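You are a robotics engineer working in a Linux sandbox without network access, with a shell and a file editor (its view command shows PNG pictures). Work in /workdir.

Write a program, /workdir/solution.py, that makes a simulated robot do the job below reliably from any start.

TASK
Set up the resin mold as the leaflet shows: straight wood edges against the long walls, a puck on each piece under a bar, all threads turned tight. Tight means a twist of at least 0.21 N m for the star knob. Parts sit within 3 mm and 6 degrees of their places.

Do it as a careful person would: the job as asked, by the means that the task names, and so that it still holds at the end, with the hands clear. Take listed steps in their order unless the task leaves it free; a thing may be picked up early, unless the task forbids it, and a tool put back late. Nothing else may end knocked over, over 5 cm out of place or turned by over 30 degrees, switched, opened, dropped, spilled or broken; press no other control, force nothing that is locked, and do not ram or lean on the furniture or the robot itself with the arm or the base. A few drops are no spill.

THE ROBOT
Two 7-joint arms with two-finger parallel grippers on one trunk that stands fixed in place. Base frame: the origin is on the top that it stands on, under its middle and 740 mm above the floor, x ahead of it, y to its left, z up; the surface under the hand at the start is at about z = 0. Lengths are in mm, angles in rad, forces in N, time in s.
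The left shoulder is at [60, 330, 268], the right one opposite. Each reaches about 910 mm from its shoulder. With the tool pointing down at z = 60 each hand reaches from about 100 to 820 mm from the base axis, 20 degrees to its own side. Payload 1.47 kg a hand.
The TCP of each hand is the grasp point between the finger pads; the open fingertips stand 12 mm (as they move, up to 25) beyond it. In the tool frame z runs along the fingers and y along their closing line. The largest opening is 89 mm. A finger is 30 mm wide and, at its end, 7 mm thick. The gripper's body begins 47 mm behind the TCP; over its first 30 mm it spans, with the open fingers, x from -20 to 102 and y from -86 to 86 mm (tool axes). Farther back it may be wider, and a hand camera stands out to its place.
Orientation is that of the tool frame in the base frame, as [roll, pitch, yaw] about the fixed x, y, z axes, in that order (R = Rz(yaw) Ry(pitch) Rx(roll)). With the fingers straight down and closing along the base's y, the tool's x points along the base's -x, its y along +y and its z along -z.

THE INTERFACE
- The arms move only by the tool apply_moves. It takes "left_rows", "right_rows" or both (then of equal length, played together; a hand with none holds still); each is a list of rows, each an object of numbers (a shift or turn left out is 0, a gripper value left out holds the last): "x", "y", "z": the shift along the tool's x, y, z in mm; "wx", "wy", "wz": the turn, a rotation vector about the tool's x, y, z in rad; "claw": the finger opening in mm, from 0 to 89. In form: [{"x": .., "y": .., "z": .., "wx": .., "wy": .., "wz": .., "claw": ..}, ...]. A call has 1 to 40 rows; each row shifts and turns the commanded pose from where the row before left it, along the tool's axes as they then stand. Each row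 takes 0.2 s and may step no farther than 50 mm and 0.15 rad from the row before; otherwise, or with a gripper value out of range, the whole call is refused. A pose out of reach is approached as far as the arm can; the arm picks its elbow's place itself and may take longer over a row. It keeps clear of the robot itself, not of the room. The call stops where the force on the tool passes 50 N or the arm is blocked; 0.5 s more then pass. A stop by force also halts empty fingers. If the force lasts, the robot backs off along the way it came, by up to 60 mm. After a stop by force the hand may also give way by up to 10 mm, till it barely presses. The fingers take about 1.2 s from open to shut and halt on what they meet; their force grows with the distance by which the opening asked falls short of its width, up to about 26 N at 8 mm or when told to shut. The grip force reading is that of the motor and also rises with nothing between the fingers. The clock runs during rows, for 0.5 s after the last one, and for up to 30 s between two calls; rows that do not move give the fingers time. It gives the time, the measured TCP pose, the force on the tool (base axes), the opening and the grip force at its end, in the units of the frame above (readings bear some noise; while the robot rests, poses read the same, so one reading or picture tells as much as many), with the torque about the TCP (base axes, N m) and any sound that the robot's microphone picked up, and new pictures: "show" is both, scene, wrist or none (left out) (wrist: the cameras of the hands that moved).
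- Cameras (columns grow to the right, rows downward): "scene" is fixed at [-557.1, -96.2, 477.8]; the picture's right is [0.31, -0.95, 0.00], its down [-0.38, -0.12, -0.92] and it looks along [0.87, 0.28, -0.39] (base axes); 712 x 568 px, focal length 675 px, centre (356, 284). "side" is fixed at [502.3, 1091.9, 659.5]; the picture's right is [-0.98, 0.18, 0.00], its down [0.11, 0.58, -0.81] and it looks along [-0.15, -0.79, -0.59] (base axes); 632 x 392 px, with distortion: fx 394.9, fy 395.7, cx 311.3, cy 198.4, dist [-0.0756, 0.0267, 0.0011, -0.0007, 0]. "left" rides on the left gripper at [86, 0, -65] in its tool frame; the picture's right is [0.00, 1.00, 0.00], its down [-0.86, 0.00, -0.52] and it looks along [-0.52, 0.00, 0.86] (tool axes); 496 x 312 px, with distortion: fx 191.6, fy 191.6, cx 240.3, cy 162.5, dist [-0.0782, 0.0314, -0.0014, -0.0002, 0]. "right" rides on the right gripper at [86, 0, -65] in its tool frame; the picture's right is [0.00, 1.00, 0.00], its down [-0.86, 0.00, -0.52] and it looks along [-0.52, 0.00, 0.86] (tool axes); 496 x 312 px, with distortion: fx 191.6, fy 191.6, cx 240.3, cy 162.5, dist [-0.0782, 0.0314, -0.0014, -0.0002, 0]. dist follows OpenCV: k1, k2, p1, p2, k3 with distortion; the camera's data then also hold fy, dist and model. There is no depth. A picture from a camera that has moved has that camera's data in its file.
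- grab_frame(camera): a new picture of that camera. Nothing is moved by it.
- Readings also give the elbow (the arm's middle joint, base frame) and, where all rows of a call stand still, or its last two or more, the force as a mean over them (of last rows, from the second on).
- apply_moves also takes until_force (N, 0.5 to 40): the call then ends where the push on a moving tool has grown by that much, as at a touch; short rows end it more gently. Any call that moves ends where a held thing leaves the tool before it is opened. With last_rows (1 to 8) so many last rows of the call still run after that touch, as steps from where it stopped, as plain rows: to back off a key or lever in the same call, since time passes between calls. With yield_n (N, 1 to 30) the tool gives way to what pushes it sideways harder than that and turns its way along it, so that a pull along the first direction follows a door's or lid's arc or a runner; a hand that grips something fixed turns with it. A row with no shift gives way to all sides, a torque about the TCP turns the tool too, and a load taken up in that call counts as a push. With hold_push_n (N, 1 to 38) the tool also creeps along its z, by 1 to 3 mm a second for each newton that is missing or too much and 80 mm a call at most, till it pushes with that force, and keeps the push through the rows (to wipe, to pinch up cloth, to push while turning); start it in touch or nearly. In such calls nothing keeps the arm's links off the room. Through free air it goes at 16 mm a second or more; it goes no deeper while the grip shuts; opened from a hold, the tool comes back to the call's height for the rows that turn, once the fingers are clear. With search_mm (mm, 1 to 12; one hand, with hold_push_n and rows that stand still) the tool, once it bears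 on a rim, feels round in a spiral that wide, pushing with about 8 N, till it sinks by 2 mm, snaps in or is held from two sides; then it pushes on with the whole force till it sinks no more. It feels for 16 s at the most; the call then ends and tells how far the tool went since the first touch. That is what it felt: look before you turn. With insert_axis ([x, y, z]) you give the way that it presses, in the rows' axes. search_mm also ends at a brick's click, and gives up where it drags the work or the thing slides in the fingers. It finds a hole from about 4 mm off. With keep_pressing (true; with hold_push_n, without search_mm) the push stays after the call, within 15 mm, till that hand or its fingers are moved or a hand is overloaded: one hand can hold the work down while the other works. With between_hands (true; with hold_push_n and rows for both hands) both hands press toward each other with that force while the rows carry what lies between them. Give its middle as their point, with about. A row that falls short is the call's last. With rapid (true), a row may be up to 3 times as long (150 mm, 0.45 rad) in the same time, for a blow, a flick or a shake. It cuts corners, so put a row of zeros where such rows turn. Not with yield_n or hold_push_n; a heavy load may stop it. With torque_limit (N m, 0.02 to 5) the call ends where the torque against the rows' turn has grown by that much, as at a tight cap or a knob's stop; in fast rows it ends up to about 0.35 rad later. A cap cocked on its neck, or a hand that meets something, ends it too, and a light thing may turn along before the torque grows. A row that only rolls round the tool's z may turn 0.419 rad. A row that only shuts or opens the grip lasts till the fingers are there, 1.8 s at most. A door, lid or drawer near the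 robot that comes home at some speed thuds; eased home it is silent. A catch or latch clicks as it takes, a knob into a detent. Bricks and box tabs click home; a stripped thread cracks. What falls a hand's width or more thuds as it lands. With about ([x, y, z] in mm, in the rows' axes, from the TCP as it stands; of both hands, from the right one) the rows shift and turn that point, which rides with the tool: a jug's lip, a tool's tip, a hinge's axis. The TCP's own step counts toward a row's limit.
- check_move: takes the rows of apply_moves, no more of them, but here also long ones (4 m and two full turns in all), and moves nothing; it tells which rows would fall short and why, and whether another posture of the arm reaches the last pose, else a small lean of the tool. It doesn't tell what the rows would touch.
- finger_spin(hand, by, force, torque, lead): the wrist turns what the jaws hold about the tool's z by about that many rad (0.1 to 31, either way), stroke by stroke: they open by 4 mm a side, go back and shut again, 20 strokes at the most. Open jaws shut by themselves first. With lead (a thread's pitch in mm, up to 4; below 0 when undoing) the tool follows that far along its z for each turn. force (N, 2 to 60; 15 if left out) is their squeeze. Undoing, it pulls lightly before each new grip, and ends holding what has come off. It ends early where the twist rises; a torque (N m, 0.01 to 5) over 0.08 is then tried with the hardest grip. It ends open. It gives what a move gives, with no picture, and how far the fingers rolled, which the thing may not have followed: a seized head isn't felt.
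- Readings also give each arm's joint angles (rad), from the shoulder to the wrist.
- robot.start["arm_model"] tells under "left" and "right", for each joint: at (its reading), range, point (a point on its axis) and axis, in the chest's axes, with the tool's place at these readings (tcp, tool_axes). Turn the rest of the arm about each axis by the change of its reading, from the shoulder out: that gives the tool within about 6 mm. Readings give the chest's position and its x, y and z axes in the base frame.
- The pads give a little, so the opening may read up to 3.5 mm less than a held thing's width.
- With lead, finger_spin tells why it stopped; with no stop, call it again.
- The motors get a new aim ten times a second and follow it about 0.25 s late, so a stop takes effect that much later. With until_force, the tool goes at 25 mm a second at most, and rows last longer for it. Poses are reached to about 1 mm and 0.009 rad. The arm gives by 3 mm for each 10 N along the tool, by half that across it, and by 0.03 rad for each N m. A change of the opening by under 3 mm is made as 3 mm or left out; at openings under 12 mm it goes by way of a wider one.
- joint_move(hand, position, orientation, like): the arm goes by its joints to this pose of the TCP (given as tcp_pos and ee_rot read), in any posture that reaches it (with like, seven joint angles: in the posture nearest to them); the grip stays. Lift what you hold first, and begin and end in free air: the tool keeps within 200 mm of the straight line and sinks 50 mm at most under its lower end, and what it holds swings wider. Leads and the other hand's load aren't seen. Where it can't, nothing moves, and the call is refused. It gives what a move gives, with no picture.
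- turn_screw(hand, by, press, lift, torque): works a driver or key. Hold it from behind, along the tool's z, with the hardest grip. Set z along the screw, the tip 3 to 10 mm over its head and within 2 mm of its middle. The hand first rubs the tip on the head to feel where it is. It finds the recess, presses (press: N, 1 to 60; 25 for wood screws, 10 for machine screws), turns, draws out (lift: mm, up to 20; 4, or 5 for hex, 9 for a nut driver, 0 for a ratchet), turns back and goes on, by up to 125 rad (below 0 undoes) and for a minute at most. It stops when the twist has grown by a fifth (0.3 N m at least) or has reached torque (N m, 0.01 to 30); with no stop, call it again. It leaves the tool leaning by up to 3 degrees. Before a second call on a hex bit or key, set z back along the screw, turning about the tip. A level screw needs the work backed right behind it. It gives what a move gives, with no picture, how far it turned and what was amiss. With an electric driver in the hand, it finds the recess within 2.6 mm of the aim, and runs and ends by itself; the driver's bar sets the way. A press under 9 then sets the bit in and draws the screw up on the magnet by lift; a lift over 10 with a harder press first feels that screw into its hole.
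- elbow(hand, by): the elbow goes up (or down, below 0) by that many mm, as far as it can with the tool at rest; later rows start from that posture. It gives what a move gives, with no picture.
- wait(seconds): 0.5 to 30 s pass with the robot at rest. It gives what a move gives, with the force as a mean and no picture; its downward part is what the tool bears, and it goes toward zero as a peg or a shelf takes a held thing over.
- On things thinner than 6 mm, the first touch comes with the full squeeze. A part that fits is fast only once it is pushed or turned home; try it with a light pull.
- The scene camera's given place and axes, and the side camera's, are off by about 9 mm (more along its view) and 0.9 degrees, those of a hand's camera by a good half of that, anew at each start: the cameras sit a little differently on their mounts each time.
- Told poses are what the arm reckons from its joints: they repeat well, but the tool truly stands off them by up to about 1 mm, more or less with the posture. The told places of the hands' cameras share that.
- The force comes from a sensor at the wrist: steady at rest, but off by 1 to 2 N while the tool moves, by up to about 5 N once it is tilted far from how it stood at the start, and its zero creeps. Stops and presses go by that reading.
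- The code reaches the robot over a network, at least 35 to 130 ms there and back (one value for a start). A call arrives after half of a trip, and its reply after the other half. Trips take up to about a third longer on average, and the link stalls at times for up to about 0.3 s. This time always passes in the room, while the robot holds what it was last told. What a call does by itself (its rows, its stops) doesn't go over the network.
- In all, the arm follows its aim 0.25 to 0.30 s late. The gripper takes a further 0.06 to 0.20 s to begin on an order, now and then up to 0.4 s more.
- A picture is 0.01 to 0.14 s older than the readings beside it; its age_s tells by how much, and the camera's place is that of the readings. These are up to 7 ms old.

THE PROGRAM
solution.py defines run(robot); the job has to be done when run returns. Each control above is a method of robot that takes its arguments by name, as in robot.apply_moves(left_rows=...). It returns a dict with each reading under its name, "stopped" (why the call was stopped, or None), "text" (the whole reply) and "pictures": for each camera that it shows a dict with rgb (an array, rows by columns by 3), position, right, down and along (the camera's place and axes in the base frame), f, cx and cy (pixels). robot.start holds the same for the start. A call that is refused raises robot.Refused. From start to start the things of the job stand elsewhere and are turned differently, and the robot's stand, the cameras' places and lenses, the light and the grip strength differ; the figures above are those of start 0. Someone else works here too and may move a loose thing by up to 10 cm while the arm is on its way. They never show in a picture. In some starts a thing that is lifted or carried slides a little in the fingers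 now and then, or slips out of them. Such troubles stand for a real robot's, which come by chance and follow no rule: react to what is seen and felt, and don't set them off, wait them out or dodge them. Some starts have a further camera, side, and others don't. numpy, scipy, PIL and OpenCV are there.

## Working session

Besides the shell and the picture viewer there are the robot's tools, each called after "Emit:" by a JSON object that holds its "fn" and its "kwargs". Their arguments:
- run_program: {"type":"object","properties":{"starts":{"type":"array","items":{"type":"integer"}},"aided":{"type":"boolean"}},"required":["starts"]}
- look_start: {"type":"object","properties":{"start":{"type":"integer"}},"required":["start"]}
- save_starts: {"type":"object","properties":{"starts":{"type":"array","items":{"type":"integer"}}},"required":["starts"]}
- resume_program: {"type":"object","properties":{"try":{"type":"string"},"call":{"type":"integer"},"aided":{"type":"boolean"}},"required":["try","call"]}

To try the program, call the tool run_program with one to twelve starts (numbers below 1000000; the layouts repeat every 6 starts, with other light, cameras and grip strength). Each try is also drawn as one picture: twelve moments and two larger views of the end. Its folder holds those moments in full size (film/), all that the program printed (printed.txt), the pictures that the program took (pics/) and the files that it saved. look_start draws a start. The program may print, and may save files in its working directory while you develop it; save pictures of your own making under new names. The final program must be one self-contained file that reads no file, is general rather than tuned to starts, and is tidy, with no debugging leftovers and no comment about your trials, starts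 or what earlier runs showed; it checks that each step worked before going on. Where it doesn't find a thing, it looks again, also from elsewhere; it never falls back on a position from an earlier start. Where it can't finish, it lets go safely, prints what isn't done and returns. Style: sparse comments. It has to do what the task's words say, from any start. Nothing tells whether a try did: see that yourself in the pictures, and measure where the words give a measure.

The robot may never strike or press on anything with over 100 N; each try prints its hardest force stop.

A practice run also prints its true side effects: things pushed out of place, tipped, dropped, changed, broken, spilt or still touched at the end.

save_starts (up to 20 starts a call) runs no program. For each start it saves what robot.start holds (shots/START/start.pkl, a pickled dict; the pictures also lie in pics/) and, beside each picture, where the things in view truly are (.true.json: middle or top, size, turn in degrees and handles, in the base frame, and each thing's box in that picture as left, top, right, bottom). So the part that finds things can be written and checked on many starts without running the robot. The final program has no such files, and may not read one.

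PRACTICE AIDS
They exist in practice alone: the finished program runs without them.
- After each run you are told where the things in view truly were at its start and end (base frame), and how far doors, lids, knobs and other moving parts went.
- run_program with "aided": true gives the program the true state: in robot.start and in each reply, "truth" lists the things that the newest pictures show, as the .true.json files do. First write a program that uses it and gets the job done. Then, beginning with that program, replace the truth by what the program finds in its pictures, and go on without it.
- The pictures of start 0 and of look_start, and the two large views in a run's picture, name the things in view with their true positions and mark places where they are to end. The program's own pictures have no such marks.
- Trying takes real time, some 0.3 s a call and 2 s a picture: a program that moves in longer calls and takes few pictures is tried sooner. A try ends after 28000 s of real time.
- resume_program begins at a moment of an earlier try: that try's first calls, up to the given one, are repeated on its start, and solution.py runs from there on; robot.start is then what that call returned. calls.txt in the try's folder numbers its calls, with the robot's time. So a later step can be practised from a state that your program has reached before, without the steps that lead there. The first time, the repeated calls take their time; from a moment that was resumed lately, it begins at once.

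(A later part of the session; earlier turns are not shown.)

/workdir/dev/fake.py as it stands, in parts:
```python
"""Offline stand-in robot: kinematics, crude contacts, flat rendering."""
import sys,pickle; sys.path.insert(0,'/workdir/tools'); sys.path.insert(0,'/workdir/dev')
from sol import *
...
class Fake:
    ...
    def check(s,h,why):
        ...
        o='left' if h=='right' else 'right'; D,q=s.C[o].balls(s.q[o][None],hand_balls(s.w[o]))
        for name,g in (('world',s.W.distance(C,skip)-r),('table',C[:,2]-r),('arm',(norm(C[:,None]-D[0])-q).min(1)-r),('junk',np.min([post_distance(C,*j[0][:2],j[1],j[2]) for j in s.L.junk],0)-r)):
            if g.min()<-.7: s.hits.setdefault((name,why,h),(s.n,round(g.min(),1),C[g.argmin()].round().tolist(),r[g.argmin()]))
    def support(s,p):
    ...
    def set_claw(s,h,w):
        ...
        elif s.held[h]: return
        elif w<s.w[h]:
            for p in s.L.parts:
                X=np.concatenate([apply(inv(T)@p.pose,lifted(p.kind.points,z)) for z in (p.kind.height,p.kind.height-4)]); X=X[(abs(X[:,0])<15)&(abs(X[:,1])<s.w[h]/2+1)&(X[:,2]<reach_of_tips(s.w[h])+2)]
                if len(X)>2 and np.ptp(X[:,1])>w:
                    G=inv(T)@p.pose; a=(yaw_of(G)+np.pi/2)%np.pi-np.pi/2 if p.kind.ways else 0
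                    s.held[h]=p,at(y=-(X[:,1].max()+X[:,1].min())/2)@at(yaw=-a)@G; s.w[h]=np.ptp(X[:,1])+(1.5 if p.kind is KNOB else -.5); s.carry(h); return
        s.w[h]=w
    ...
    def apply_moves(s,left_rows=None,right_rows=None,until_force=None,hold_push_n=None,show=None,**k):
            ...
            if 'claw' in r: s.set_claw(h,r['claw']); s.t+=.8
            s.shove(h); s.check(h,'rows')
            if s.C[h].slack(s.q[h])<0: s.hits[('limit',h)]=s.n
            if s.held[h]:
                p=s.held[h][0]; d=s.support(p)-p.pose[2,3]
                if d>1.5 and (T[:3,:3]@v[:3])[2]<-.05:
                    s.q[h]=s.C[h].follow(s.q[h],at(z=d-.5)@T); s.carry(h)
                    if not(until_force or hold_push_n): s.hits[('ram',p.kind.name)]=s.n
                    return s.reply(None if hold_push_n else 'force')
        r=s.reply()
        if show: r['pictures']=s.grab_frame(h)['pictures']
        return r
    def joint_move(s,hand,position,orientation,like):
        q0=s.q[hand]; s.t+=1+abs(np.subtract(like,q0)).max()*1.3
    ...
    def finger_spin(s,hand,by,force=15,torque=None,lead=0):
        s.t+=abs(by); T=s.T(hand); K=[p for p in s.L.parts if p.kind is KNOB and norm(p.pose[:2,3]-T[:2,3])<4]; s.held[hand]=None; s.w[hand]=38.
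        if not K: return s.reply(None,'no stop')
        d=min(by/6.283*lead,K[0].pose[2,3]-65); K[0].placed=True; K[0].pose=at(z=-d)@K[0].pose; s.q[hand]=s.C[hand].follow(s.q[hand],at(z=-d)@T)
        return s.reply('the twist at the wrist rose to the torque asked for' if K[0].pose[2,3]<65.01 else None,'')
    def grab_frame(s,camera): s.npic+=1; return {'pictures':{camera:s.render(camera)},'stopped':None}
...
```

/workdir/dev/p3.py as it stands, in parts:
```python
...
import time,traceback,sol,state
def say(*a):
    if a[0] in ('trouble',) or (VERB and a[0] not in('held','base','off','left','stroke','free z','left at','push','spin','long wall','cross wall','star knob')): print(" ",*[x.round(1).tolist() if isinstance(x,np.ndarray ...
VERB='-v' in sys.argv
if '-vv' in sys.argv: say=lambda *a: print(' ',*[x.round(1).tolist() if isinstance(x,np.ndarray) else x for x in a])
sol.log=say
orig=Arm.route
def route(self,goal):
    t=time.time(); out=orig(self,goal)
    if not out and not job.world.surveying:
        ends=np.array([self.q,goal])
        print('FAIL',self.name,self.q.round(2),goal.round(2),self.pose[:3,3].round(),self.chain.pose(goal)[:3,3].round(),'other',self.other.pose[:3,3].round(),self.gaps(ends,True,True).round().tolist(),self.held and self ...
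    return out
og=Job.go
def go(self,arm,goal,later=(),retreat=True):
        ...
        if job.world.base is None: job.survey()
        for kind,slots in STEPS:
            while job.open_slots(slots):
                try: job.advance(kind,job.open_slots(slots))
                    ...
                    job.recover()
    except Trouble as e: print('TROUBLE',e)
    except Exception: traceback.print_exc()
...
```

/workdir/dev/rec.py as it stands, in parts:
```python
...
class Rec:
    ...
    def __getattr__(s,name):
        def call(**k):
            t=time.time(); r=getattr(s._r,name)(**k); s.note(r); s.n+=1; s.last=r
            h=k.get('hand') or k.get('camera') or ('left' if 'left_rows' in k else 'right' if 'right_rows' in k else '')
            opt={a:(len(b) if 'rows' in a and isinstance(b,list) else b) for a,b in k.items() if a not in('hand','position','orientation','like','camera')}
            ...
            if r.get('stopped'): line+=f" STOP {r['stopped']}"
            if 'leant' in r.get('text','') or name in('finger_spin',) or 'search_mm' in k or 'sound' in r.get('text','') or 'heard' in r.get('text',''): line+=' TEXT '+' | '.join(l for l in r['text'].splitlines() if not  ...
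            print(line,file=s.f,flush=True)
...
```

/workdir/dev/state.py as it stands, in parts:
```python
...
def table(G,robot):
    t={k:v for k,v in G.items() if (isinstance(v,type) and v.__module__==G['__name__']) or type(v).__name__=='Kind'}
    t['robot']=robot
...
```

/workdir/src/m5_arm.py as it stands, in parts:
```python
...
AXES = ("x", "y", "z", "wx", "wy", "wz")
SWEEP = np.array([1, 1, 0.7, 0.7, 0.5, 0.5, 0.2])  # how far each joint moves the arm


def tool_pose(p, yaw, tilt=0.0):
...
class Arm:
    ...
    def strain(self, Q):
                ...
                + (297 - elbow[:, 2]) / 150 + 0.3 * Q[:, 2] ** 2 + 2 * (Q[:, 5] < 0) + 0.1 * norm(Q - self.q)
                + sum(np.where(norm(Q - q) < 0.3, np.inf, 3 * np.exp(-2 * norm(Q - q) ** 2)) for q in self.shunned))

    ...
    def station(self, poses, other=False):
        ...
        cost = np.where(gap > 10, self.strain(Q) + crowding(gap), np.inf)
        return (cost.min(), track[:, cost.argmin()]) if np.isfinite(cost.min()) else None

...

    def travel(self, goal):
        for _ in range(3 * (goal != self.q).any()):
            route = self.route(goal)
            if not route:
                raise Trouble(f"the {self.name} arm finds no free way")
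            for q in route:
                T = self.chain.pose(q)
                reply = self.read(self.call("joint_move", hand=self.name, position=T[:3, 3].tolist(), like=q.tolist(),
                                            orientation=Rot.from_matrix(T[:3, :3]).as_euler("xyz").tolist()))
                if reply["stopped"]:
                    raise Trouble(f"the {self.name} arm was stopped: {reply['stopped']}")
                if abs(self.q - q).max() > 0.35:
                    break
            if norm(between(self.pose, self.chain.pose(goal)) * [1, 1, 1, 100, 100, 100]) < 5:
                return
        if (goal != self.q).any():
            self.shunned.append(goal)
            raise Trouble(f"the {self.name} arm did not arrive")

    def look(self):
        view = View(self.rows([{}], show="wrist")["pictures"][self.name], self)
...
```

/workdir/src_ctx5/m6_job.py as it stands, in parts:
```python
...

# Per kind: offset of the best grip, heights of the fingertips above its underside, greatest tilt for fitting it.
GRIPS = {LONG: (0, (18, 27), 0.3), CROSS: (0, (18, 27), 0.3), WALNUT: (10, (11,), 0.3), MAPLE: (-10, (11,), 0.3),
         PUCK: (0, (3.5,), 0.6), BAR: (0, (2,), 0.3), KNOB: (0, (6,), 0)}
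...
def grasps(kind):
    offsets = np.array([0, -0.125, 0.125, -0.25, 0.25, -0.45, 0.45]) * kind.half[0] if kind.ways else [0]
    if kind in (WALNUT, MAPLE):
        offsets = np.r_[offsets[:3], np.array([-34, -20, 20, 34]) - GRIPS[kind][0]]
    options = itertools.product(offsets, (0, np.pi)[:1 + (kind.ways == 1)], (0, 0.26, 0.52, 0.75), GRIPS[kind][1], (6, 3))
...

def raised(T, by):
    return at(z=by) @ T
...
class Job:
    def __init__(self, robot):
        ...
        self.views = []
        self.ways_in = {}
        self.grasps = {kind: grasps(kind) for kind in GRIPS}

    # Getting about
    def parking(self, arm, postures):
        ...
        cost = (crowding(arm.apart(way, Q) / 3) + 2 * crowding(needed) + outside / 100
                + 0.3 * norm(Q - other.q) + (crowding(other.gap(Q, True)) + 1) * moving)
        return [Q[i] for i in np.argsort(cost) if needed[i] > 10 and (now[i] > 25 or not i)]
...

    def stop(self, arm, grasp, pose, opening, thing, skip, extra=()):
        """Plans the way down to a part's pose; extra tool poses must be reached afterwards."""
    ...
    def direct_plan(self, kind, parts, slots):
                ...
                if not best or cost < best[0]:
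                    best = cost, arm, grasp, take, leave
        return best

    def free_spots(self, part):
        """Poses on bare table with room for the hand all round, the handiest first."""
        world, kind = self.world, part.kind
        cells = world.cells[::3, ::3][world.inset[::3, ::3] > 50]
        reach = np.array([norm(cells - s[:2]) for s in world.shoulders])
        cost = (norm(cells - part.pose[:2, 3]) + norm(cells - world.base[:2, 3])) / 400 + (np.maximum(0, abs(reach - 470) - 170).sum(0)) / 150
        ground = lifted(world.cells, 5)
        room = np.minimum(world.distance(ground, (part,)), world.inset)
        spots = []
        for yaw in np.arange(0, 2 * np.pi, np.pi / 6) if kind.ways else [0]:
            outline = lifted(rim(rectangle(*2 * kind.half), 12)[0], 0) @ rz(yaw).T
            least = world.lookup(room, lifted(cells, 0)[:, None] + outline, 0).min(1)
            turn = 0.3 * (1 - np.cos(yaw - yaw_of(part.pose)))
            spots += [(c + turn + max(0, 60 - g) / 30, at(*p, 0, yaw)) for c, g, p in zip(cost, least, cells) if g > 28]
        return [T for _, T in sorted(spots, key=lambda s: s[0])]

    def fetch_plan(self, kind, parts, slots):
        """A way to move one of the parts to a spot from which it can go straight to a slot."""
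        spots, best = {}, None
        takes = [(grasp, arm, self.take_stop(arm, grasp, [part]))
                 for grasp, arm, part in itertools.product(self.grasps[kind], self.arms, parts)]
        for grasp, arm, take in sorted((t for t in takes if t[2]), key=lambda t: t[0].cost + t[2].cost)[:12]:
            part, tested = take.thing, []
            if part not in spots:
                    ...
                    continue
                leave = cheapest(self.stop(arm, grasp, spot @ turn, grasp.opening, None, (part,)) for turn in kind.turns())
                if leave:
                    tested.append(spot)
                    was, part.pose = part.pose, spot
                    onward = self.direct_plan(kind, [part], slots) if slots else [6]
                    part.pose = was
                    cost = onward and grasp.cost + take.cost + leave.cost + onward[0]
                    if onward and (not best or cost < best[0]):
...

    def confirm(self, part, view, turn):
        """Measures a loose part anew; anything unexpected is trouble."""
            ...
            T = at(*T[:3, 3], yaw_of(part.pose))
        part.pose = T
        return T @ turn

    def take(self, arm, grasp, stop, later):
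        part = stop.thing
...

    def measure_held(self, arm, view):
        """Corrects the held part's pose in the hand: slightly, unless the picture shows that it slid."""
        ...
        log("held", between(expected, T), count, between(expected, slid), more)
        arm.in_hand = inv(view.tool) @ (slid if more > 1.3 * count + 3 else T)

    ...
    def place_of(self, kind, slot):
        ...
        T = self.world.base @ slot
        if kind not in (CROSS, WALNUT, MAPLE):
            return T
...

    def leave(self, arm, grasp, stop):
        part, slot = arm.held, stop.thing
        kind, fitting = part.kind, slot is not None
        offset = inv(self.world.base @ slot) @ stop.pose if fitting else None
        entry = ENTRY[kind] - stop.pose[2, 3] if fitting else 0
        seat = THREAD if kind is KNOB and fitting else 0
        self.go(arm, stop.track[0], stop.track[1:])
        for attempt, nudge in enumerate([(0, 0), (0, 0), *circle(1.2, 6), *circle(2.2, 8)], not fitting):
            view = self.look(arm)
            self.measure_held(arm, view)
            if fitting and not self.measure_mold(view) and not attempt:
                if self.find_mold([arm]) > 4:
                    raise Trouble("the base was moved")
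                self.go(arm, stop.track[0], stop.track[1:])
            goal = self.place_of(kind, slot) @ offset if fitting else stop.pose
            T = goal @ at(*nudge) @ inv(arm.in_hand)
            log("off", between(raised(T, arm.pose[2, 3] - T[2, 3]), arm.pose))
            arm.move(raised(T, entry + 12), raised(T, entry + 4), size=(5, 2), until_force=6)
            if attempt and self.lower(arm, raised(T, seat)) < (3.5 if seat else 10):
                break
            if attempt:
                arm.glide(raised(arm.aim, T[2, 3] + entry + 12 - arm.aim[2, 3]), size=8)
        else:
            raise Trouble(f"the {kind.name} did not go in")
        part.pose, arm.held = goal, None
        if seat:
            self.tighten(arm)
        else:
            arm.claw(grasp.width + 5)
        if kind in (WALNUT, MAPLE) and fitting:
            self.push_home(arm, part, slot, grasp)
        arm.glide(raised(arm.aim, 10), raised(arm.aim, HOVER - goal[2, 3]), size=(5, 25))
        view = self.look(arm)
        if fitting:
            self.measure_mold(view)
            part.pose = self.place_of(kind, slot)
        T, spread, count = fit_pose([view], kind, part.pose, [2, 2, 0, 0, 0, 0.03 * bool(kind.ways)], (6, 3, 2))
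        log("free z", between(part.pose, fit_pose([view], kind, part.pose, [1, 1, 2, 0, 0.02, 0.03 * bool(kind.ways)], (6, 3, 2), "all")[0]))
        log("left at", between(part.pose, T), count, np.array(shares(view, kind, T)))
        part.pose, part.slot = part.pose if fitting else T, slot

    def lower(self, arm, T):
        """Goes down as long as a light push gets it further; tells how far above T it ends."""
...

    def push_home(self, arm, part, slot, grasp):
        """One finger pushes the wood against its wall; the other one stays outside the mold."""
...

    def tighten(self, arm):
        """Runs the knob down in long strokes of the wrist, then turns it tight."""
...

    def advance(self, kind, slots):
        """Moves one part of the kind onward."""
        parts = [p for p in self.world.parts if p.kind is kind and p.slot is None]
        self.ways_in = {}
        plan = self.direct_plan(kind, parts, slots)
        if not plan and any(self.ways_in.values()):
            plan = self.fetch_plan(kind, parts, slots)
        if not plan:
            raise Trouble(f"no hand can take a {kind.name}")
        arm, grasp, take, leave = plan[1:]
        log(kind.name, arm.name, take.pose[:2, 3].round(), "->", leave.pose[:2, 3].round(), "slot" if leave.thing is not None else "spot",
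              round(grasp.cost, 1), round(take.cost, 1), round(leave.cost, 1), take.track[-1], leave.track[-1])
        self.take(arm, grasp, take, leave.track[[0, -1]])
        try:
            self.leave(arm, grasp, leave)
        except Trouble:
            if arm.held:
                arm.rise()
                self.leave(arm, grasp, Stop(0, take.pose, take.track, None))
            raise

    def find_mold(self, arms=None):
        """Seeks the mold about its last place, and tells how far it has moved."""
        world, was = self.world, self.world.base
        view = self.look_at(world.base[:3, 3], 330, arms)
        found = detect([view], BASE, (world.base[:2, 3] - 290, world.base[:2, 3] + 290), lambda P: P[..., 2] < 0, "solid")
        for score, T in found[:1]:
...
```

```bash
cd /workdir; cat > tools/ed.py <<'EOF'
def sub(f,a,b,n=1):
    f='/workdir/'+f; s=open(f).read(); assert s.count(a)>=1,(f,a); assert n!=1 or s.count(a)==1,(f,a,s.count(a)); open(f,'w').write(s.replace(a,b))
def cut(f,a,b,new):
    """replace from the start of a up to (not including) b"""
    f='/workdir/'+f; s=open(f).read(); assert s.count(a)==1,(a,s.count(a)); i=s.index(a); j=len(s) if b is None else s.index(b,i+1); open(f,'w').write(s[:i]+new+s[j:])
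EOF
python - <<'EOF'
import sys; sys.path.insert(0,'/workdir/tools')
from ed import *
f='src/m5_arm.py'
sub(f,'''                + sum(np.where(norm(Q - q) < 0.3, np.inf, 3 * np.exp(-2 * norm(Q - q) ** 2)) for q in self.shunned))''',
'''                + self.dread(Q))

    def dread(self, Q):
        return sum(np.where(norm(Q - q) < 0.3, BARRED, 3 * np.exp(-2 * norm(Q - q) ** 2)) for q in self.shunned)''')
sub(f,'''if np.isfinite(cost.min()) else None''','''if cost.min() < BARRED else None''')
sub(f,'''# how far each joint moves the arm
''','''# how far each joint moves the arm
BARRED = 999.0  # cost of a posture that is not to be tried again
''')
cut(f,'    def travel(self, goal):','    def look(self):','''    def travel(self, goal):
        if (goal == self.q).all():
            return
        self.shunned.append(goal)
        for _ in range(3):
            for q in self.route(goal) or ():
                T = self.chain.pose(q)
                reply = self.read(self.call("joint_move", hand=self.name, position=T[:3, 3].tolist(), like=q.tolist(),
                                            orientation=Rot.from_matrix(T[:3, :3]).as_euler("xyz").tolist()))
                if reply["stopped"]:
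                    raise Trouble(f"the {self.name} arm was stopped: {reply['stopped']}")
                if abs(self.q - q).max() > 0.35:
                    break
            if norm(between(self.pose, self.chain.pose(goal)) * [1, 1, 1, 100, 100, 100]) < 5:
                self.shunned.pop()
                return
        raise Trouble(f"the {self.name} arm finds no free way")

''')
f='src/m6_job.py'
sub(f,'(crowding(other.gap(Q, True)) + 1) * moving','(crowding(other.gap(Q, True)) + 1 + other.dread(Q)) * moving')
cut(f,'    def stop(self, arm, grasp, pose','    def free_spots','''    def stop(self, arm, grip, pose, opening, thing, skip, extra=()):
        """Plans the way down to a grip on a part at the pose; extra tool poses must be reached afterwards."""
        T = pose @ grip
        if norm(T[:2, 3] - arm.chain.shoulder[:2]) > 950 or not len(arm.chain.postures(T, 40)):
            return None
        rise = HOVER - pose[2, 3]
        gap = min(arm.hand_gap(raised(T, h), opening, skip) for h in np.r_[0, 10, np.linspace(20, rise, 5)])
        if gap < 1 or arm.hand_gap(raised(T, rise), OPEN, skip) < 3:
            return None
        found = arm.station([raised(T, rise), T, *extra])
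        if not found:
            return None
        cost, track = found
        near = norm(T[:2, 3] - arm.other.chain.shoulder[:2]) < 480
        apart = arm.apart(track[::2], arm.other.parks()).max(initial=0) if near else 99
        return Stop(cost + max(0, 5 - gap) / 2 + crowding(apart), pose, track, thing) if apart > 15 else None

    def take_stop(self, arm, grasp, parts):
        return cheapest(self.stop(arm, grasp.pose, p.pose @ turn, grasp.opening, p, (p,))
                        for p in parts for turn in p.kind.turns())

    def leave_stop(self, arm, grasp, kind, slots):
        """The best way to one of the slots; remembered until something moves."""
        if (arm, grasp) not in self.ways_in:
            skip = [p for p in self.world.parts if p.kind is kind and not p.done]
            self.ways_in[arm, grasp] = cheapest(
                self.stop(arm, grasp.pose, self.world.base @ slot @ at(y=WOOD_GAP * (kind in WOOD)) @ turn,
                          grasp.width + 5, slot, skip) for slot in slots for turn in kind.turns())
        return self.ways_in[arm, grasp]

    def direct_plan(self, kind, parts, slots):
        """The cheapest way for one hand to take one of the parts straight to one of the slots."""
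        best = None
        for grasp, arm in itertools.product(self.grasps[kind], self.arms):
            if best and grasp.cost > best[0] - 4:
                break
            leave = grasp.fits and self.leave_stop(arm, grasp, kind, slots)
            take = leave and self.take_stop(arm, grasp, parts)
            if take:
                cost = grasp.cost + take.cost + leave.cost + (arm is not self.active)
                if not best or cost < best[0]:
                    best = cost, arm, grasp, take, leave
        return best

    def plan_from(self, part, pose, slots):
        was, part.pose = part.pose, pose
        plan = self.direct_plan(part.kind, [part], slots)
        part.pose = was
        return plan

''')
sub(f,'''                leave = cheapest(self.stop(arm, grasp, spot @ turn, grasp.opening, None, (part,)) for turn in kind.turns())
                if leave:
                    tested.append(spot)
                    was, part.pose = part.pose, spot
                    onward = self.direct_plan(kind, [part], slots) if slots else [6]
                    part.pose = was
''','''                leave = cheapest(self.stop(arm, grasp.pose, spot @ turn, grasp.opening, None, (part,))
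                                 for turn in kind.turns())
                if leave:
                    tested.append(spot)
                    onward = self.plan_from(part, spot, slots)
''')
sub(f,'''                        best = cost, arm, grasp, take, leave
        return best

    # Handling
''','''                        best = cost, arm, grasp, take, leave
        return best

    def drag_plan(self, kind, parts, slots):
        """A way to slide one of the parts, under the shut fingers, to where a hand has room to take it."""
        world, shifts = self.world, []
        for part, angle, length in itertools.product(parts, np.arange(24) * np.pi / 12, (40, 80)):
            shift = length * rz(angle)[:, 0]
            P = apply(part.pose, lifted(kind.points, 5)) + np.linspace(0, 1, 9)[:, None, None] * shift
            room = np.minimum(world.distance(P, (part,)), world.lookup(world.inset, P, 0)).min(1)
            if room.min() > min(room[0], 6) - 1:
                shifts.append((min(room[-1], 30) + min(world.body_distance(P[-1]).min(), 90) / 2, part, at(*shift)))
        shifts = sorted(shifts, key=lambda s: -s[0])[:8]
        for _, part, shift in sorted(shifts, key=lambda s: not self.plan_from(s[1], s[2] @ s[1].pose, slots)):
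            options = []
            for arm, (cost, grip) in itertools.product(self.arms, presses(kind)):
                end = shift @ part.pose @ grip
                if min(arm.hand_gap(T, 0, (part,)) for T in (end, at(*shift[:3, 3] / 2) @ part.pose @ grip)) > 3:
                    stop = self.stop(arm, grip, part.pose, 0, part, (part,), [end, raised(end, HOVER)])
                    options += [(cost + stop.cost, arm, grip, stop, shift)] if stop else []
            if options:
                return min(options, key=lambda o: o[0])
        return None

    # Handling
''')
cut(f,'    def take(self, arm, grasp, stop, later):','    def measure_held','''    def approach(self, arm, grip, stop, later=()):
        """Brings the open hand over a loose part; returns the tool pose of the grip, as the part lies now."""
        part = stop.thing
        turn = inv(part.pose) @ stop.pose
        self.go(arm, stop.track[0], [*stop.track[1:], *later])
        if arm.opening < OPEN - 4:
            arm.claw(OPEN)
        view = self.look(arm)
        T = self.confirm(part, view) @ turn @ grip
        if right_way_round([view], part.kind, part.pose) is not part.pose:
            part.pose = part.pose @ at(yaw=np.pi)
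            raise Trouble(f"the {part.kind.name} lies the other way round")
        if not arm.reaches(raised(T, 50), T):
            arm.shunned.append(stop.track[0])
            raise Trouble(f"the {arm.name} hand does not get down to the {part.kind.name}")
        return T

    def take(self, arm, grasp, stop, later):
        part = stop.thing
        turn = inv(part.pose) @ stop.pose
        T = self.approach(arm, grasp.pose, stop, later)
        arm.claw(grasp.opening)
        arm.glide(raised(T, 50), raised(T, 36))
        T = self.confirm(part, self.look(arm)) @ turn @ grasp.pose
        arm.shunned.append(stop.track[0])
        if arm.hand_gap(T, grasp.opening, (part,)) < 0:
            raise Trouble(f"there is no room for the fingers beside the {part.kind.name}")
        arm.glide(raised(T, 28), T, size=4, until_force=6)
        arm.claw(0)
        if not -4.5 < arm.opening - grasp.width < 2.5:
            raise Trouble(f"the {part.kind.name} was not gripped")
        arm.shunned.pop()
        part.pose = part.pose @ turn
        arm.held, arm.in_hand, arm.grip = part, inv(grasp.pose), arm.opening
        self.way_back = grasp, Stop(0, part.pose, stop.track, None)
        arm.glide(raised(T, 10), raised(T, HOVER), size=(5, 25))

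    def drag(self, arm, grip, stop, shift):
        part = stop.thing
        T = self.approach(arm, grip, stop)
        arm.claw(0)
        arm.glide(raised(T, 15))
        arm.shunned.append(stop.track[0])
        if not arm.move(raised(T, -5), size=1.5, until_force=4) or arm.pose[2, 3] > T[2, 3] + 5:
            raise Trouble(f"the fingers did not come down on the {part.kind.name}")
        arm.move(raised(arm.aim, -2), size=1)
        log("drag", arm.force, between(T, arm.pose))
        arm.move(shift @ arm.aim, size=4, until_force=10)
        log("dragged", arm.force, between(shift @ T, arm.pose))
        part.pose = at(*(arm.pose - T)[:2, 3]) @ part.pose
        arm.glide(raised(arm.aim, 10), raised(arm.aim, HOVER), size=(5, 25))
        arm.claw(OPEN)
        self.confirm(part, self.look(arm))
        arm.shunned.pop()

''')
sub(f,'def confirm(self, part, view, turn):','def confirm(self, part, view):')
sub(f,'''        part.pose = T
        return T @ turn
''','''        part.pose = T
        return T
''')
sub(f,'''        arm.in_hand = inv(view.tool) @ (slid if more > 1.3 * count + 3 else T)''',
'''        moved = more > 1.3 * count + 3 and (kind.ways or norm(between(expected, slid)) > 2)
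        arm.in_hand = inv(view.tool) @ (slid if moved else T)''')
sub(f,'if kind not in (CROSS, WALNUT, MAPLE):','if kind not in (CROSS, *WOOD):')
sub(f,'if kind in (WALNUT, MAPLE):\n        offsets','if kind in WOOD:\n        offsets')
cut(f,'    def leave(self, arm, grasp, stop):','    def lower(self','''    def leave(self, arm, grasp, stop):
        """Sets the held part down in its slot, or on the table; where it does not go in, feels round for the place."""
        part, slot = arm.held, stop.thing
        kind, fitting = part.kind, slot is not None
        offset = inv(self.world.base @ slot) @ stop.pose if fitting else None
        entry = ENTRY[kind] - stop.pose[2, 3] if fitting else 0
        screwing = kind is KNOB and fitting
        later = [*stop.track[1:], *(sweep(stop.track[-1]) if screwing else ())]
        self.go(arm, stop.track[0], later)
        for attempt, nudge in enumerate([(0, 0), (0, 0), *circle(1.2, 6), *circle(2.2, 8)], not fitting):
            view = self.look(arm)
            self.measure_held(arm, view)
            if fitting and not self.measure_mold(view) and not attempt:
                if self.find_mold([arm]) > 4:
                    raise Trouble("the base was moved")
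                self.go(arm, stop.track[0], later)
            goal = self.place_of(kind, slot) @ offset if fitting else stop.pose
            T = goal @ at(*nudge) @ inv(arm.in_hand)
            log("off", between(raised(T, arm.pose[2, 3] - T[2, 3]), arm.pose))
            if attempt == (not fitting) and not arm.reaches(raised(T, entry + 12), T):
                arm.shunned.append(stop.track[0])
                raise Trouble(f"the {arm.name} hand does not get down with the {kind.name}")
            arm.move(raised(T, entry + 12), raised(T, entry + 4), size=(5, 2), until_force=6)
            if attempt and self.lower(arm, raised(T, THREAD * screwing)) < (3.5 if screwing else 10):
                break
            if attempt:
                arm.glide(raised(arm.aim, T[2, 3] + entry + 12 - arm.aim[2, 3]), size=8)
        else:
            raise Trouble(f"the {kind.name} did not go in")
        part.pose, part.slot, arm.held = self.world.base @ slot if kind.ways != 1 and fitting else goal, slot, None
        if screwing:
            self.tighten(arm)
        else:
            arm.claw(grasp.width + 5)
        self.inspect(arm, part, kind not in WOOD)

    def inspect(self, arm, part, finished):
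        """Rises from a part that was let go, and measures whether it sits where it should."""
        kind = part.kind
        arm.glide(raised(arm.aim, 10), raised(arm.aim, HOVER - part.pose[2, 3]), size=(5, 25))
        view = self.look(arm)
        if part.slot is None:
            self.confirm(part, view)
            return
        self.measure_mold(view)
        place, turns = self.place_of(kind, part.slot), bool(kind.ways)
        guess = place if finished else part.pose
        T, _, count = fit_pose([view], kind, guess, [2, 2, 0, 0, 0, 0.03 * turns], (6, 3, 2))
        high = between(guess, fit_pose([view], kind, guess, [1, 1, 3, 0, 0.03, 0.03 * turns], (6, 3, 2), "all")[0])
        off = between(place, T)
        log("free z", high)
        log("left at", off, count, np.array(shares(view, kind, T)))
        # Studs and grooves set the place of the rest, provided that they are down.
        aside = norm(off[:2]) if kind is PUCK else off[1] if kind in WOOD else 0
        error = max(aside, high[2] + abs(high[4]) * kind.half[0] / 2 - 1.5) - 0.4 * part.misfits
        part.done = finished and error < 1.8
        if not part.done or kind is PUCK:
            part.pose = T if kind.ways else at(*T[:3, 3])
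        if finished and not part.done:
            part.misfits += 1
            log("misfit", error)
            if kind not in (KNOB, *WOOD):
                part.slot = None

''')
cut(f,'    def push_home(self','    def tighten','''    def finish(self, part):
        """Presses a piece of wood against its wall, or takes hold of a knob again to tighten it."""
        kind, mold = part.kind, [p for p in self.world.parts if p.slot is not None]
        place = self.place_of(kind, part.slot)
        options = [(cost + (arm is not self.active), arm, grip, self.stop(arm, grip, place, OPEN, part, mold))
                   for arm in self.arms for cost, grip in finishing_grips(kind)]
        options = [(cost + stop.cost, arm, grip, stop) for cost, arm, grip, stop in options if stop]
        if not options:
            raise Trouble(f"no hand gets to the {kind.name} on the mold")
        arm, grip, stop = min(options, key=lambda o: o[0])[1:]
        self.go(arm, stop.track[0], sweep(stop.track[-1]) if kind is KNOB else stop.track[1:])
        arm.claw(OPEN if kind in WOOD else 45)
        if not self.measure_mold(self.look(arm)) and self.find_mold([arm]) > 4:
            raise Trouble("the base was moved")
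        self.go(arm, stop.track[0])
        place = self.place_of(kind, part.slot)
        T = place @ grip
        arm.shunned.append(stop.track[0])
        if kind is KNOB:
            arm.glide(raised(T, 30))
            arm.glide(T, size=4, until_force=6)
            arm.read(arm.call("finger_spin", hand=arm.name, by=-2, lead=-1.0))
            arm.claw(0)
            self.tighten(arm)
        else:
            span = 2 * kind.half[1] + 2 * LONG.half[1]
            behind = max(0, between(place, part.pose)[1] + 3 - (OPEN - span) / 2)
            start = place @ at(y=behind) @ grip
            arm.glide(raised(start, 55))
            arm.glide(start, size=4, until_force=6)
            arm.move(T, size=2, until_force=10)
            arm.claw(0)
            log("pinch", arm.opening - span, arm.force)
            if not -4.5 < arm.opening - span < 1:
                raise Trouble(f"the {kind.name} does not lie against its wall")
            arm.claw(span + 6)
        arm.shunned.pop()
        self.inspect(arm, part, True)

''')
cut(f,'    def advance(self, kind, slots):','    def find_mold','''    def advance(self, kind, slots):
        """Moves one part of the kind onward."""
        world = self.world
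        parts = [p for p in world.parts if p.kind is kind and not p.done]
        for part in parts:
            if part.slot is not None:
                return self.finish(part)
        parts = [p for p in parts if p.pose[2, 3] > 5] or parts
        self.ways_in = {}
        plan = self.direct_plan(kind, parts, slots)
        ways_in = any(self.ways_in.values())
        plan = plan or (ways_in and self.fetch_plan(kind, parts, slots))
        if plan:
            arm, grasp, take, leave = plan[1:]
            log(kind.name, arm.name, take.pose[:2, 3].round(), "->", leave.pose[:2, 3].round(), "slot" if leave.thing is not None else "spot",
                  round(grasp.cost, 1), round(take.cost, 1), round(leave.cost, 1), take.track[-1], leave.track[-1])
            self.take(arm, grasp, take, leave.track[[0, -1]])
            return self.leave(arm, grasp, leave)
        plan = ways_in and self.drag_plan(kind, parts, slots)
        if plan:
            log("drag plan", plan[0], plan[1].name, plan[3].pose[:2, 3], plan[4][:2, 3], plan[3].track[-1])
            return self.drag(*plan[1:])
        for arm in self.arms:
            arm.shunned.clear()
        raise Trouble(f"no hand can bring a {kind.name} to its place")

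''')
cut(f,'    def recover(self):',None,'''    def recover(self):
        """Puts back what is held, lifts the hand clear, and finds the mold and the parts near the hand anew."""
        arm = self.active
        if arm.held:
            arm.rise()
            self.leave(arm, *self.way_back)
        near = arm.pose[:2, 3]
        arm.claw(min(OPEN, arm.opening + 5))
        arm.rise()
        arm.claw(OPEN)
        self.views = []
        self.look(arm)
        self.find_mold()
        for part in self.world.parts:
            if part.slot is None and norm(part.pose[:2, 3] - near) < 220:
                part.sure = False
        self.take_stock(near)

    def open_slots(self, slots):
        return [s for s in slots if not any(p.slot is s and p.done for p in self.world.parts)]

    def work(self):
        troubled = False
        for kind, slots in STEPS:
            for arm in self.arms:
                arm.shunned.clear()
            for _ in range(4 * len(slots) + 8):
                if not self.open_slots(slots):
                    break
                try:
                    if troubled:
                        self.recover()
                    troubled = False
                    log("@")
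                    self.advance(kind, self.open_slots(slots))
                except (Trouble, ValueError) as trouble:
                    log("trouble", trouble)
                    print(f"Trying again: {trouble}")
                    troubled = True
            if self.open_slots(slots):
                raise Trouble(f"a {kind.name} could not be fitted")

    def let_go(self):
        """Sets down what is still held, right where it is, and takes the hand clear."""
        arm = self.active
        if arm.held:
            arm.move(raised(arm.aim, -(arm.aim @ arm.in_hand)[2, 3] - 5), size=4, until_force=5)
            arm.held = None
        if arm.pose[2, 3] < 140:
            arm.claw(min(OPEN, arm.opening + 5))
            arm.rise()


def run(robot):
    job = Job(robot)
    try:
        job.survey()
        job.work()
    except (Trouble, ValueError) as trouble:
        print(f"Stopped: {trouble}")
    try:
        job.let_go()
    except Trouble as trouble:
        print(f"The hand may not be clear: {trouble}")
    missing = [f"{len(job.open_slots(slots))} x {kind.name}" for kind, slots in STEPS if job.open_slots(slots)]
    print("Not done: " + ", ".join(missing) if missing else "The mold is set up.")
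''')
sub(f,'''        self.ways_in = {}
        self.grasps''','''        self.ways_in = {}
        self.way_back = None
        self.grasps''')
sub(f,'''def raised(T, by):''','''def presses(kind):
    """Costs and tool poses that set the shut fingertips on a part's top."""
    spots = np.array([0, -0.7, 0.7]) * kind.half[0] if kind.ways else [0]
    for x, yaw, tilt in itertools.product(spots, np.arange(12) * np.pi / 6, (0, 0.26, 0.52, 0.75)[:4 if kind.ways else 1]):
        tips = tool_pose((x, -4 * (kind in WOOD), kind.height), yaw, tilt)
        yield 3 * tilt + abs(x) / kind.half[0], tips @ at(15 * (tilt > 0), 0, -reach_of_tips(0))


def finishing_grips(kind):
    """Costs and tool poses about a knob on its stud, or about a piece of wood together with its wall."""
    if kind is KNOB:
        return [(0, turn @ tool_pose((0, 0, 9 + reach_of_tips(31)), 0)) for turn in kind.turns()]
    return [(4 * tilt, tool_pose((GRIPS[kind][0], -LONG.half[1], 17 + 15 * np.sin(tilt)), flip, tilt)
             @ at(z=-reach_of_tips(OPEN))) for flip in (0, np.pi) for tilt in (0, 0.26)]


def sweep(q):
    """The postures of a wrist that turns a knob."""
    return [np.r_[q[:6], turn] for turn in np.linspace(-2.5, 2.5, 6)]


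def raised(T, by):''')
sub(f,'''
# Per kind: offset''','''ENTRY = {LONG: STUD_TOP, CROSS: 55, WALNUT: 55, MAPLE: 55, PUCK: 55, BAR: STUD_TOP, KNOB: STUD_TOP}

# Per kind: offset''')
sub('src/m1_geo.py','''
STUDS =''','''WOOD = (WALNUT, MAPLE)

STUDS =''')
EOF
python tools/build.py
```

```text
1718 lines
```

```bash
cd /workdir; python - <<'EOF'
import sys; sys.path.insert(0,'/workdir/tools')
from ed import *
f='src/m6_job.py'
sub(f,'part.pose, part.slot, arm.held = self.world.base @ slot if kind.ways != 1 and fitting else goal, slot, None','part.pose, part.slot, arm.held = goal, slot, None')
sub(f,'''        if not part.done or kind is PUCK:
            part.pose = T if kind.ways else at(*T[:3, 3])
''','''        part.pose = place if part.done else T
''')
f='dev/fake.py'
sub(f,'''        elif w<s.w[h]:
''','''        elif w<s.w[h]:
            for p in s.L.parts:
                X=inv(p.pose)@T
                if p.kind in WOOD and getattr(p,'placed',False) and s.w[h]>80 and abs(X[0,3])<30 and -45<X[1,3]<0 and X[2,3]<35:
                    S=min((s.L.base.pose@S for k,sl in STEPS if k is p.kind for S in sl),key=lambda S:norm(between(S,p.pose)[:3])); p.pose=S; s.w[h]=60; return
''')
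sub(f,'''            s.shove(h); s.check(h,'rows')
''','''            s.shove(h)
            if s.w[h]<3 and not s.held[h]:
                tip=min((apply(T,np.array([x,0,reach_of_tips(0)])) for x in (0,-15,15)),key=lambda p:round(p[2],1))
                for p in s.L.parts:
                    if p.kind.distance(apply(inv(p.pose),tip))<0:
                        d=T[:3,:3]@v[:3]; p.pose=at(*d[:2])@p.pose
                        if until_force and d[2]<-.5: return s.reply('force')
                        break
                else: s.check(h,'rows')
            else: s.check(h,'rows')
''')
sub(f,'''    def joint_move(s,''','''    def check_move(s,left_rows=None,right_rows=None):
        if len(left_rows or right_rows)>40: raise s.Refused('too many rows')
        return {'text':'ok'}
    def joint_move(s,''')
sub(f,'''        for name,g in (('world',''','''        for name,g in (('body',s.W.body_distance(apply(s.T(h),OPEN_HAND[:,:3]))-OPEN_HAND[:,3]+2),('world',''')
sub(f,"round(g.min(),1),C[g.argmin()].round().tolist(),r[g.argmin()])","round(g.min(),1),C[g.argmin()-len(g)].round().tolist(),r[g.argmin()-len(g)])")
sub(f,"if not K: return s.reply(None,'no stop')","if not K or by<0: return s.reply(None,'no stop')")
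sub(f,"rose to the torque asked for","rose to the torque asked")
f='dev/p3.py'
cut(f,'''        for kind,slots in STEPS:
            while''','''    except Trouble as e: print('TROUBLE',e)''','''        job.work()
''')
sub(f,"def say(*a):\n","def say(*a):\n    if a[0]=='trouble' and '-1' in sys.argv: sheet(job.views[-6:],f'f{n}',3,.9); raise a[1]\n")
sub(f,"if a[0] in ('trouble',) or","if a[0]=='trouble': a=a+(R.n,)\n    if a[0] in ('trouble','misfit','drag plan') or")
sub(f,"'long wall','cross wall','star knob')","'long wall','cross wall','star knob','@','pinch')")
sub(f,"sol.log=say","sol.log=say; sol.print=lambda *a:None")
open('/workdir/dev/x_run.py','w').write('''_run,_Job=run,Job
def run(robot):
    import sys; sys.path.insert(0,'/workdir/dev')
    from rec import Rec
    import state
    resumed=robot.start['time_s']>0
    robot=Rec(robot); G=globals()
    def say(*a):
        robot.say(*a)
        if a[0]=='@': state.dump(robot.job,G,f'state{robot.n}.pkl')
        if a[0]=='@' and not robot.w.get('told'):
            robot.w['told']=1; robot.say([(p.kind.name,*p.pose[:2,3].round().tolist()) for p in robot.job.world.parts],*[a.mount for a in robot.job.arms])
    def make(r):
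        G['Job']=_Job
        if resumed:
            job=state.load(G,r,open('/workdir/dev/resume.txt').read().strip()); _Job.survey=lambda s:None
            for a in job.arms: a.read(r.start)
        else: job=_Job(r)
        r.job=job; return job
    G['log']=say; G['Job']=make
    try: _run(robot)
    finally: robot.save(); print('calls',robot.n,'time',round(robot.t))
''')
sub('dev/rec.py','''            t=time.time(); r=getattr(s._r,name)(**k); s.note(r); s.n+=1; s.last=r
''','''            t=time.time()
            try: r=getattr(s._r,name)(**k)
            except s.Refused as e:
                s.n+=1; print(s.n,'REFUSED',name,{a:b for a,b in k.items() if 'rows' not in a},e,file=s.f,flush=True); raise
            s.note(r); s.n+=1; s.last=r
''')
sub('dev/rec.py',"if 'leant' in r.get('text','') or","if 'leant' in r.get('text','') or 'short' in r.get('text','') or")
sub('dev/state.py',"if (isinstance(v,type) and v.__module__==G['__name__'])","if (isinstance(v,type) and v.__module__==G['__name__'] and k[0]!='_')")
EOF
python tools/build.py; cd dev; (OMP_NUM_THREADS=1 timeout 550 python -u p3.py -v 0 2 4 > /tmp/a.txt 2>&1 &  OMP_NUM_THREADS=1 timeout 550 python -u p3.py -v 1 3 5 > /tmp/b.txt 2>&1; wait); cut -c1-200 /tmp/a.txt /tmp/b.txt
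```

```text
1717 lines
  walnut piece right [80.0, 147.0] -> [336.0, 171.0] slot 0.5 2.6 2.8 [0.5, 0.7, 1.1, 2.2, -0.9, 0.8, 1.1] [1.1, 0.5, -0.0, 1.9, 0.0, 0.7, 0.2]
  trouble no hand can bring a walnut piece to its place 186
  mold 1.5211082696914673 [57, 54] [-0.8, 1.6, 0.0, 0.0, 0.0, 0.0]
  trouble no hand can bring a walnut piece to its place 202
  mold 1.5410839319229126 [61, 60] [0.4, -0.5, 0.0, 0.0, 0.0, -0.0]
  trouble no hand can bring a walnut piece to its place 212
  mold 1.5486916303634644 [62, 63] [0.1, 0.2, 0.0, 0.0, 0.0, -0.0]
  trouble no hand can bring a walnut piece to its place 224
  mold 1.5545744895935059 [60, 57] [-0.0, 0.5, 0.0, 0.0, 0.0, -0.0]
  trouble no hand can bring a walnut piece to its place 229
  mold 1.5394012928009033 [66, 64] [0.1, -0.6, 0.0, 0.0, 0.0, 0.0]
  trouble no hand can bring a walnut piece to its place 237
  mold 1.5522102117538452 [59, 59] [-0.3, 0.9, 0.0, 0.0, 0.0, -0.0]
  trouble no hand can bring a walnut piece to its place 247
  mold 1.5361577272415161 [57, 57] [-0.0, -0.8, 0.0, 0.0, 0.0, 0.0]
  trouble no hand can bring a walnut piece to its place 259
  mold 1.5536720752716064 [64, 65] [0.4, 0.0, 0.0, 0.0, 0.0, 0.0]
  trouble no hand can bring a walnut piece to its place 268
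  mold 1.5435175895690918 [48, 48] [-0.9, 0.5, 0.0, 0.0, 0.0, -0.0]
  trouble no hand can bring a walnut piece to its place 275
  mold 1.494221568107605 [65, 63] [0.5, -0.4, 0.0, 0.0, 0.0, 0.0]
  trouble no hand can bring a walnut piece to its place 282
  mold 1.5477961301803589 [64, 65] [0.5, -0.3, 0.0, 0.0, 0.0, -0.0]
  trouble no hand can bring a walnut piece to its place 292
  mold 1.5538060665130615 [58, 58] [-0.4, 0.8, 0.0, 0.0, 0.0, -0.0]
  trouble no hand can bring a walnut piece to its place 303
  mold 1.5365078449249268 [54, 54] [-0.3, -0.4, 0.0, 0.0, 0.0, 0.0]
  trouble no hand can bring a walnut piece to its place 313
TROUBLE a walnut piece could not be fitted
0 t 584 calls 313 pics 99 cpu 179 bad 13 hits {}
  walnut piece right [137.0, 189.0] -> [316.0, 193.0] slot 1.0 2.2 2.6 [1.2, 0.4, 0.3, 2.2, -0.7, 0.4, 1.2] [1.1, 0.5, 0.0, 2.1, -0.3, 0.4, 0.6]
  walnut piece right [34.0, 186.0] -> [399.0, 270.0] slot 0.8 2.2 4.7 [1.0, 0.5, 0.6, 2.1, -0.5, 0.7, -2.2] [0.6, 1.1, 0.8, 1.2, -0.8, 1.2, -2.5]
  maple piece left [187.0, 61.0] -> [425.0, 241.0] slot 0.5 2.4 2.5 [1.1, -0.1, 0.0, 2.9, 0.0, 0.4, -1.3] [0.1, 0.0, 0.2, 2.6, -0.0, 0.5, 1.0]
  maple piece left [83.0, -69.0] -> [130.0, 40.0] spot 5.0 2.7 2.7 [0.8, 0.1, 0.3, 2.7, 1.6, 0.6, -2.6] [0.1, 0.7, 1.0, 2.2, -0.2, 1.2, -2.4]
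  maple piece left [130.0, 40.0] -> [343.0, 164.0] slot 1.0 1.8 3.0 [1.7, 0.0, -0.5, 2.6, 0.3, 0.7, -2.7] [0.6, -0.1, 0.1, 2.8, -0.5, 0.5, 1.9]
  puck left [297.0, -109.0] -> [440.0, 226.0] slot 1.0 2.0 2.6 [1.1, 0.3, 0.0, 2.3, 0.5, 0.3, -0.9] [0.3, -0.1, -0.0, 2.7, 0.5, 0.3, -1.0]
  puck left [106.0, -127.0] -> [358.0, 150.0] slot 0.0 3.3 2.9 [1.3, 0.3, 0.2, 2.3, -0.1, 0.5, -1.1] [0.4, -0.1, 0.1, 2.7, 0.0, 0.6, -0.3]
  misfit 2.404613772371069
  puck left [356.0, 152.0] -> [357.0, 150.0] slot 0.0 2.3 2.8 [0.4, -0.1, 0.1, 2.7, 0.0, 0.6, -0.3] [0.4, -0.1, 0.1, 2.7, 0.0, 0.6, -0.3]
  trouble the puck is not where it was 332
  mold 1.663684368133545 [56, 57] [0.1, -0.3, 0.0, 0.0, 0.0, -0.0]
  puck left [189.0, -144.0] -> [384.0, 285.0] slot 1.0 2.6 2.7 [1.2, 0.3, 0.0, 2.4, -0.4, 0.2, 0.6] [-0.6, -0.0, 0.8, 2.5, -0.2, 0.8, 2.7]
  puck right [272.0, -153.0] -> [358.0, 149.0] slot 1.0 1.9 2.6 [0.8, -0.1, 0.0, 2.8, -0.3, 0.7, 2.6] [1.1, 0.6, 0.0, 1.7, -0.3, 1.0, 2.1]
  trouble no hand can bring a puck to its place 445
  mold 1.6854172945022583 [68, 69] [-0.1, -0.8, 0.0, 0.0, 0.0, -0.0]
  trouble no hand can bring a puck to its place 529
  mold 1.653344988822937 [59, 62] [0.3, 0.2, 0.0, 0.0, 0.0, 0.0]
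  trouble no hand can bring a puck to its place 612
  mold 1.6854840517044067 [65, 64] [-0.3, -0.1, 0.0, 0.0, 0.0, 0.0]
  trouble no hand can bring a puck to its place 732
  mold 1.6318016052246094 [74, 76] [0.2, -0.2, 0.0, 0.0, 0.0, -0.0]
  trouble no hand can bring a puck to its place 813
  mold 1.639492392539978 [85, 84] [-0.1, -0.1, 0.0, 0.0, 0.0, 0.0]
  trouble no hand can bring a puck to its place 880
  mold 1.6350555419921875 [75, 74] [0.0, -0.1, 0.0, 0.0, 0.0, -0.0]
  trouble no hand can bring a puck to its place 948
  mold 1.6455587148666382 [61, 65] [0.2, 0.3, 0.0, 0.0, 0.0, 0.0]
  trouble no hand can bring a puck to its place 1023
  mold 1.6605920791625977 [55, 56] [-0.0, 0.1, 0.0, 0.0, 0.0, -0.0]
  trouble no hand can bring a puck to its place 1087
  mold 1.6927523612976074 [65, 64] [-0.3, 0.0, 0.0, 0.0, 0.0, 0.0]
  walnut piece left [144.0, 53.0] -> [413.0, 196.0] slot 0.5 2.4 2.5 [1.0, -0.2, 0.4, 2.9, 0.1, 0.4, 1.5] [0.4, 0.0, -0.0, 2.6, 0.0, 0.5, 1.1]
  walnut piece right [92.0, 153.0] -> [328.0, 122.0] slot 0.5 1.9 2.7 [1.1, 0.4, 0.4, 2.2, -0.3, 0.6, 1.2] [1.1, 0.4, -0.1, 2.1, 0.0, 0.7, 0.3]
  maple piece right [200.0, -10.0] -> [354.0, 93.0] slot 0.5 1.5 3.7 [1.0, 0.1, 0.1, 2.6, -0.0, 0.4, 0.4] [0.0, 0.7, 1.0, 2.1, -0.8, 0.9, -2.4]
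  maple piece left [70.0, -112.0] -> [439.0, 166.0] slot 0.5 3.0 2.8 [0.3, 0.6, 1.2, 2.3, -0.9, 0.8, -0.1] [0.0, 0.1, 0.4, 2.5, -0.1, 0.5, 1.2]
  puck left [254.0, -223.0] -> [452.0, 150.0] slot 1.0 1.8 2.3 [1.2, 0.6, 0.1, 1.9, -0.5, 0.5, 1.2] [0.5, 0.0, -0.1, 2.6, 0.4, 0.3, -0.8]
  puck left [114.0, -189.0] -> [400.0, 211.0] slot 0.0 3.2 2.8 [0.8, 0.6, 0.7, 2.0, -0.6, 0.7, 0.8] [0.4, -0.1, -0.1, 2.6, -0.0, 0.6, -0.5]
  misfit 3.1663831201956922
  puck right [398.0, 214.0] -> [316.0, 138.0] slot 2.1 2.7 2.2 [0.8, 0.7, 0.1, 1.6, 0.6, 0.9, -1.8] [0.7, 0.4, 0.2, 2.1, 0.7, 0.7, -1.9]
  trouble the puck is not where it was 304
  mold 1.6170960664749146 [82, 79] [0.3, -0.4, 0.0, 0.0, 0.0, 0.0]
  puck right [328.0, -230.0] -> [368.0, 78.0] slot 0.0 2.4 3.0 [0.4, -0.1, -0.0, 2.9, -0.0, 0.4, 0.9] [0.9, 0.4, 0.1, 2.1, -0.0, 0.7, 1.8]
  misfit 2.372962356940215
  puck right [366.0, 79.0] -> [368.0, 77.0] slot 0.0 2.3 2.8 [0.9, 0.4, 0.1, 2.1, -0.0, 0.7, 1.8] [0.8, 0.4, 0.1, 2.1, -0.0, 0.7, 1.8]
  trouble the puck is not where it was 398
  mold 1.6526893377304077 [63, 64] [-0.1, 0.3, 0.0, 0.0, 0.0, -0.0]
  puck left [136.0, -280.0] -> [190.0, 40.0] spot 3.0 6.0 2.7 [0.5, 0.9, 0.9, 2.1, 0.3, -0.1, -1.4] [-0.0, 0.8, 1.0, 2.1, -0.3, 1.3, -2.4]
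  puck left [190.0, 40.0] -> [368.0, 77.0] slot 0.0 2.1 3.0 [1.0, -0.0, 0.1, 2.8, 0.0, 0.4, -2.5] [0.7, 0.1, 0.0, 2.5, -0.0, 0.6, -0.2]
  misfit 2.870240783017045
  puck left [366.0, 79.0] -> [368.0, 77.0] slot 0.0 2.1 2.8 [0.7, 0.1, 0.0, 2.5, -0.0, 0.6, -0.2] [0.6, 0.1, 0.0, 2.5, -0.0, 0.6, -0.2]
  trouble the puck is not where it was 511
  mold 1.6347233057022095 [49, 48] [0.2, -0.1, 0.0, 0.0, 0.0, -0.0]
  trouble no hand can bring a puck to its place 585
  mold 1.6360851526260376 [54, 52] [-0.9, 0.3, 0.0, 0.0, 0.0, -0.0]
  trouble no hand can bring a puck to its place 662
  mold 1.6314682960510254 [53, 53] [0.9, -0.2, 0.0, 0.0, 0.0, -0.0]
  trouble no hand can bring a puck to its place 729
  mold 1.6609455347061157 [67, 64] [-0.6, 0.1, 0.0, 0.0, 0.0, 0.0]
  trouble no hand can bring a puck to its place 825
  mold 1.6227316856384277 [49, 51] [-0.5, 0.1, 0.0, 0.0, 0.0, -0.0]
  trouble no hand can bring a puck to its place 898
  mold 1.6190359592437744 [52, 51] [0.2, -0.4, 0.0, 0.0, 0.0, -0.0]
  trouble no hand can bring a puck to its place 963
  mold 1.6325726509094238 [49, 50] [0.9, 0.0, 0.0, 0.0, 0.0, 0.0]
  trouble no hand can bring a puck to its place 1030
  mold 1.6386702060699463 [52, 51] [-0.1, 0.3, 0.0, 0.0, 0.0, -0.0]
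  trouble no hand can bring a puck to its place 1128
  mold 1.6327279806137085 [50, 51] [0.2, -0.2, 0.0, 0.0, 0.0, 0.0]
  trouble no hand can bring a puck to its place 1257
  mold 1.6420265436172485 [69, 69] [-0.6, -1.4, 0.0, 0.0, 0.0, 0.0]
  trouble no hand can bring a puck to its place 1354
  mold 1.5899739265441895 [96, 92] [-0.1, 1.2, 0.0, 0.0, 0.0, -0.0]
  trouble no hand can bring a puck to its place 1471
  mold 1.6620445251464844 [66, 71] [0.1, 0.1, 0.0, 0.0, 0.0, 0.0]
  trouble no hand can bring a puck to its place 1543
  mold 1.6358165740966797 [55, 55] [0.3, 0.6, 0.0, 0.0, 0.0, -0.0]
  trouble no hand can bring a puck to its place 1612
  mold 1.6252957582473755 [53, 53] [-0.7, -0.5, 0.0, 0.0, 0.0, -0.0]
  trouble no hand can bring a puck to its place 1694
  mold 1.633241057395935 [76, 79] [0.3, -0.5, 0.0, 0.0, 0.0, 0.0]
```

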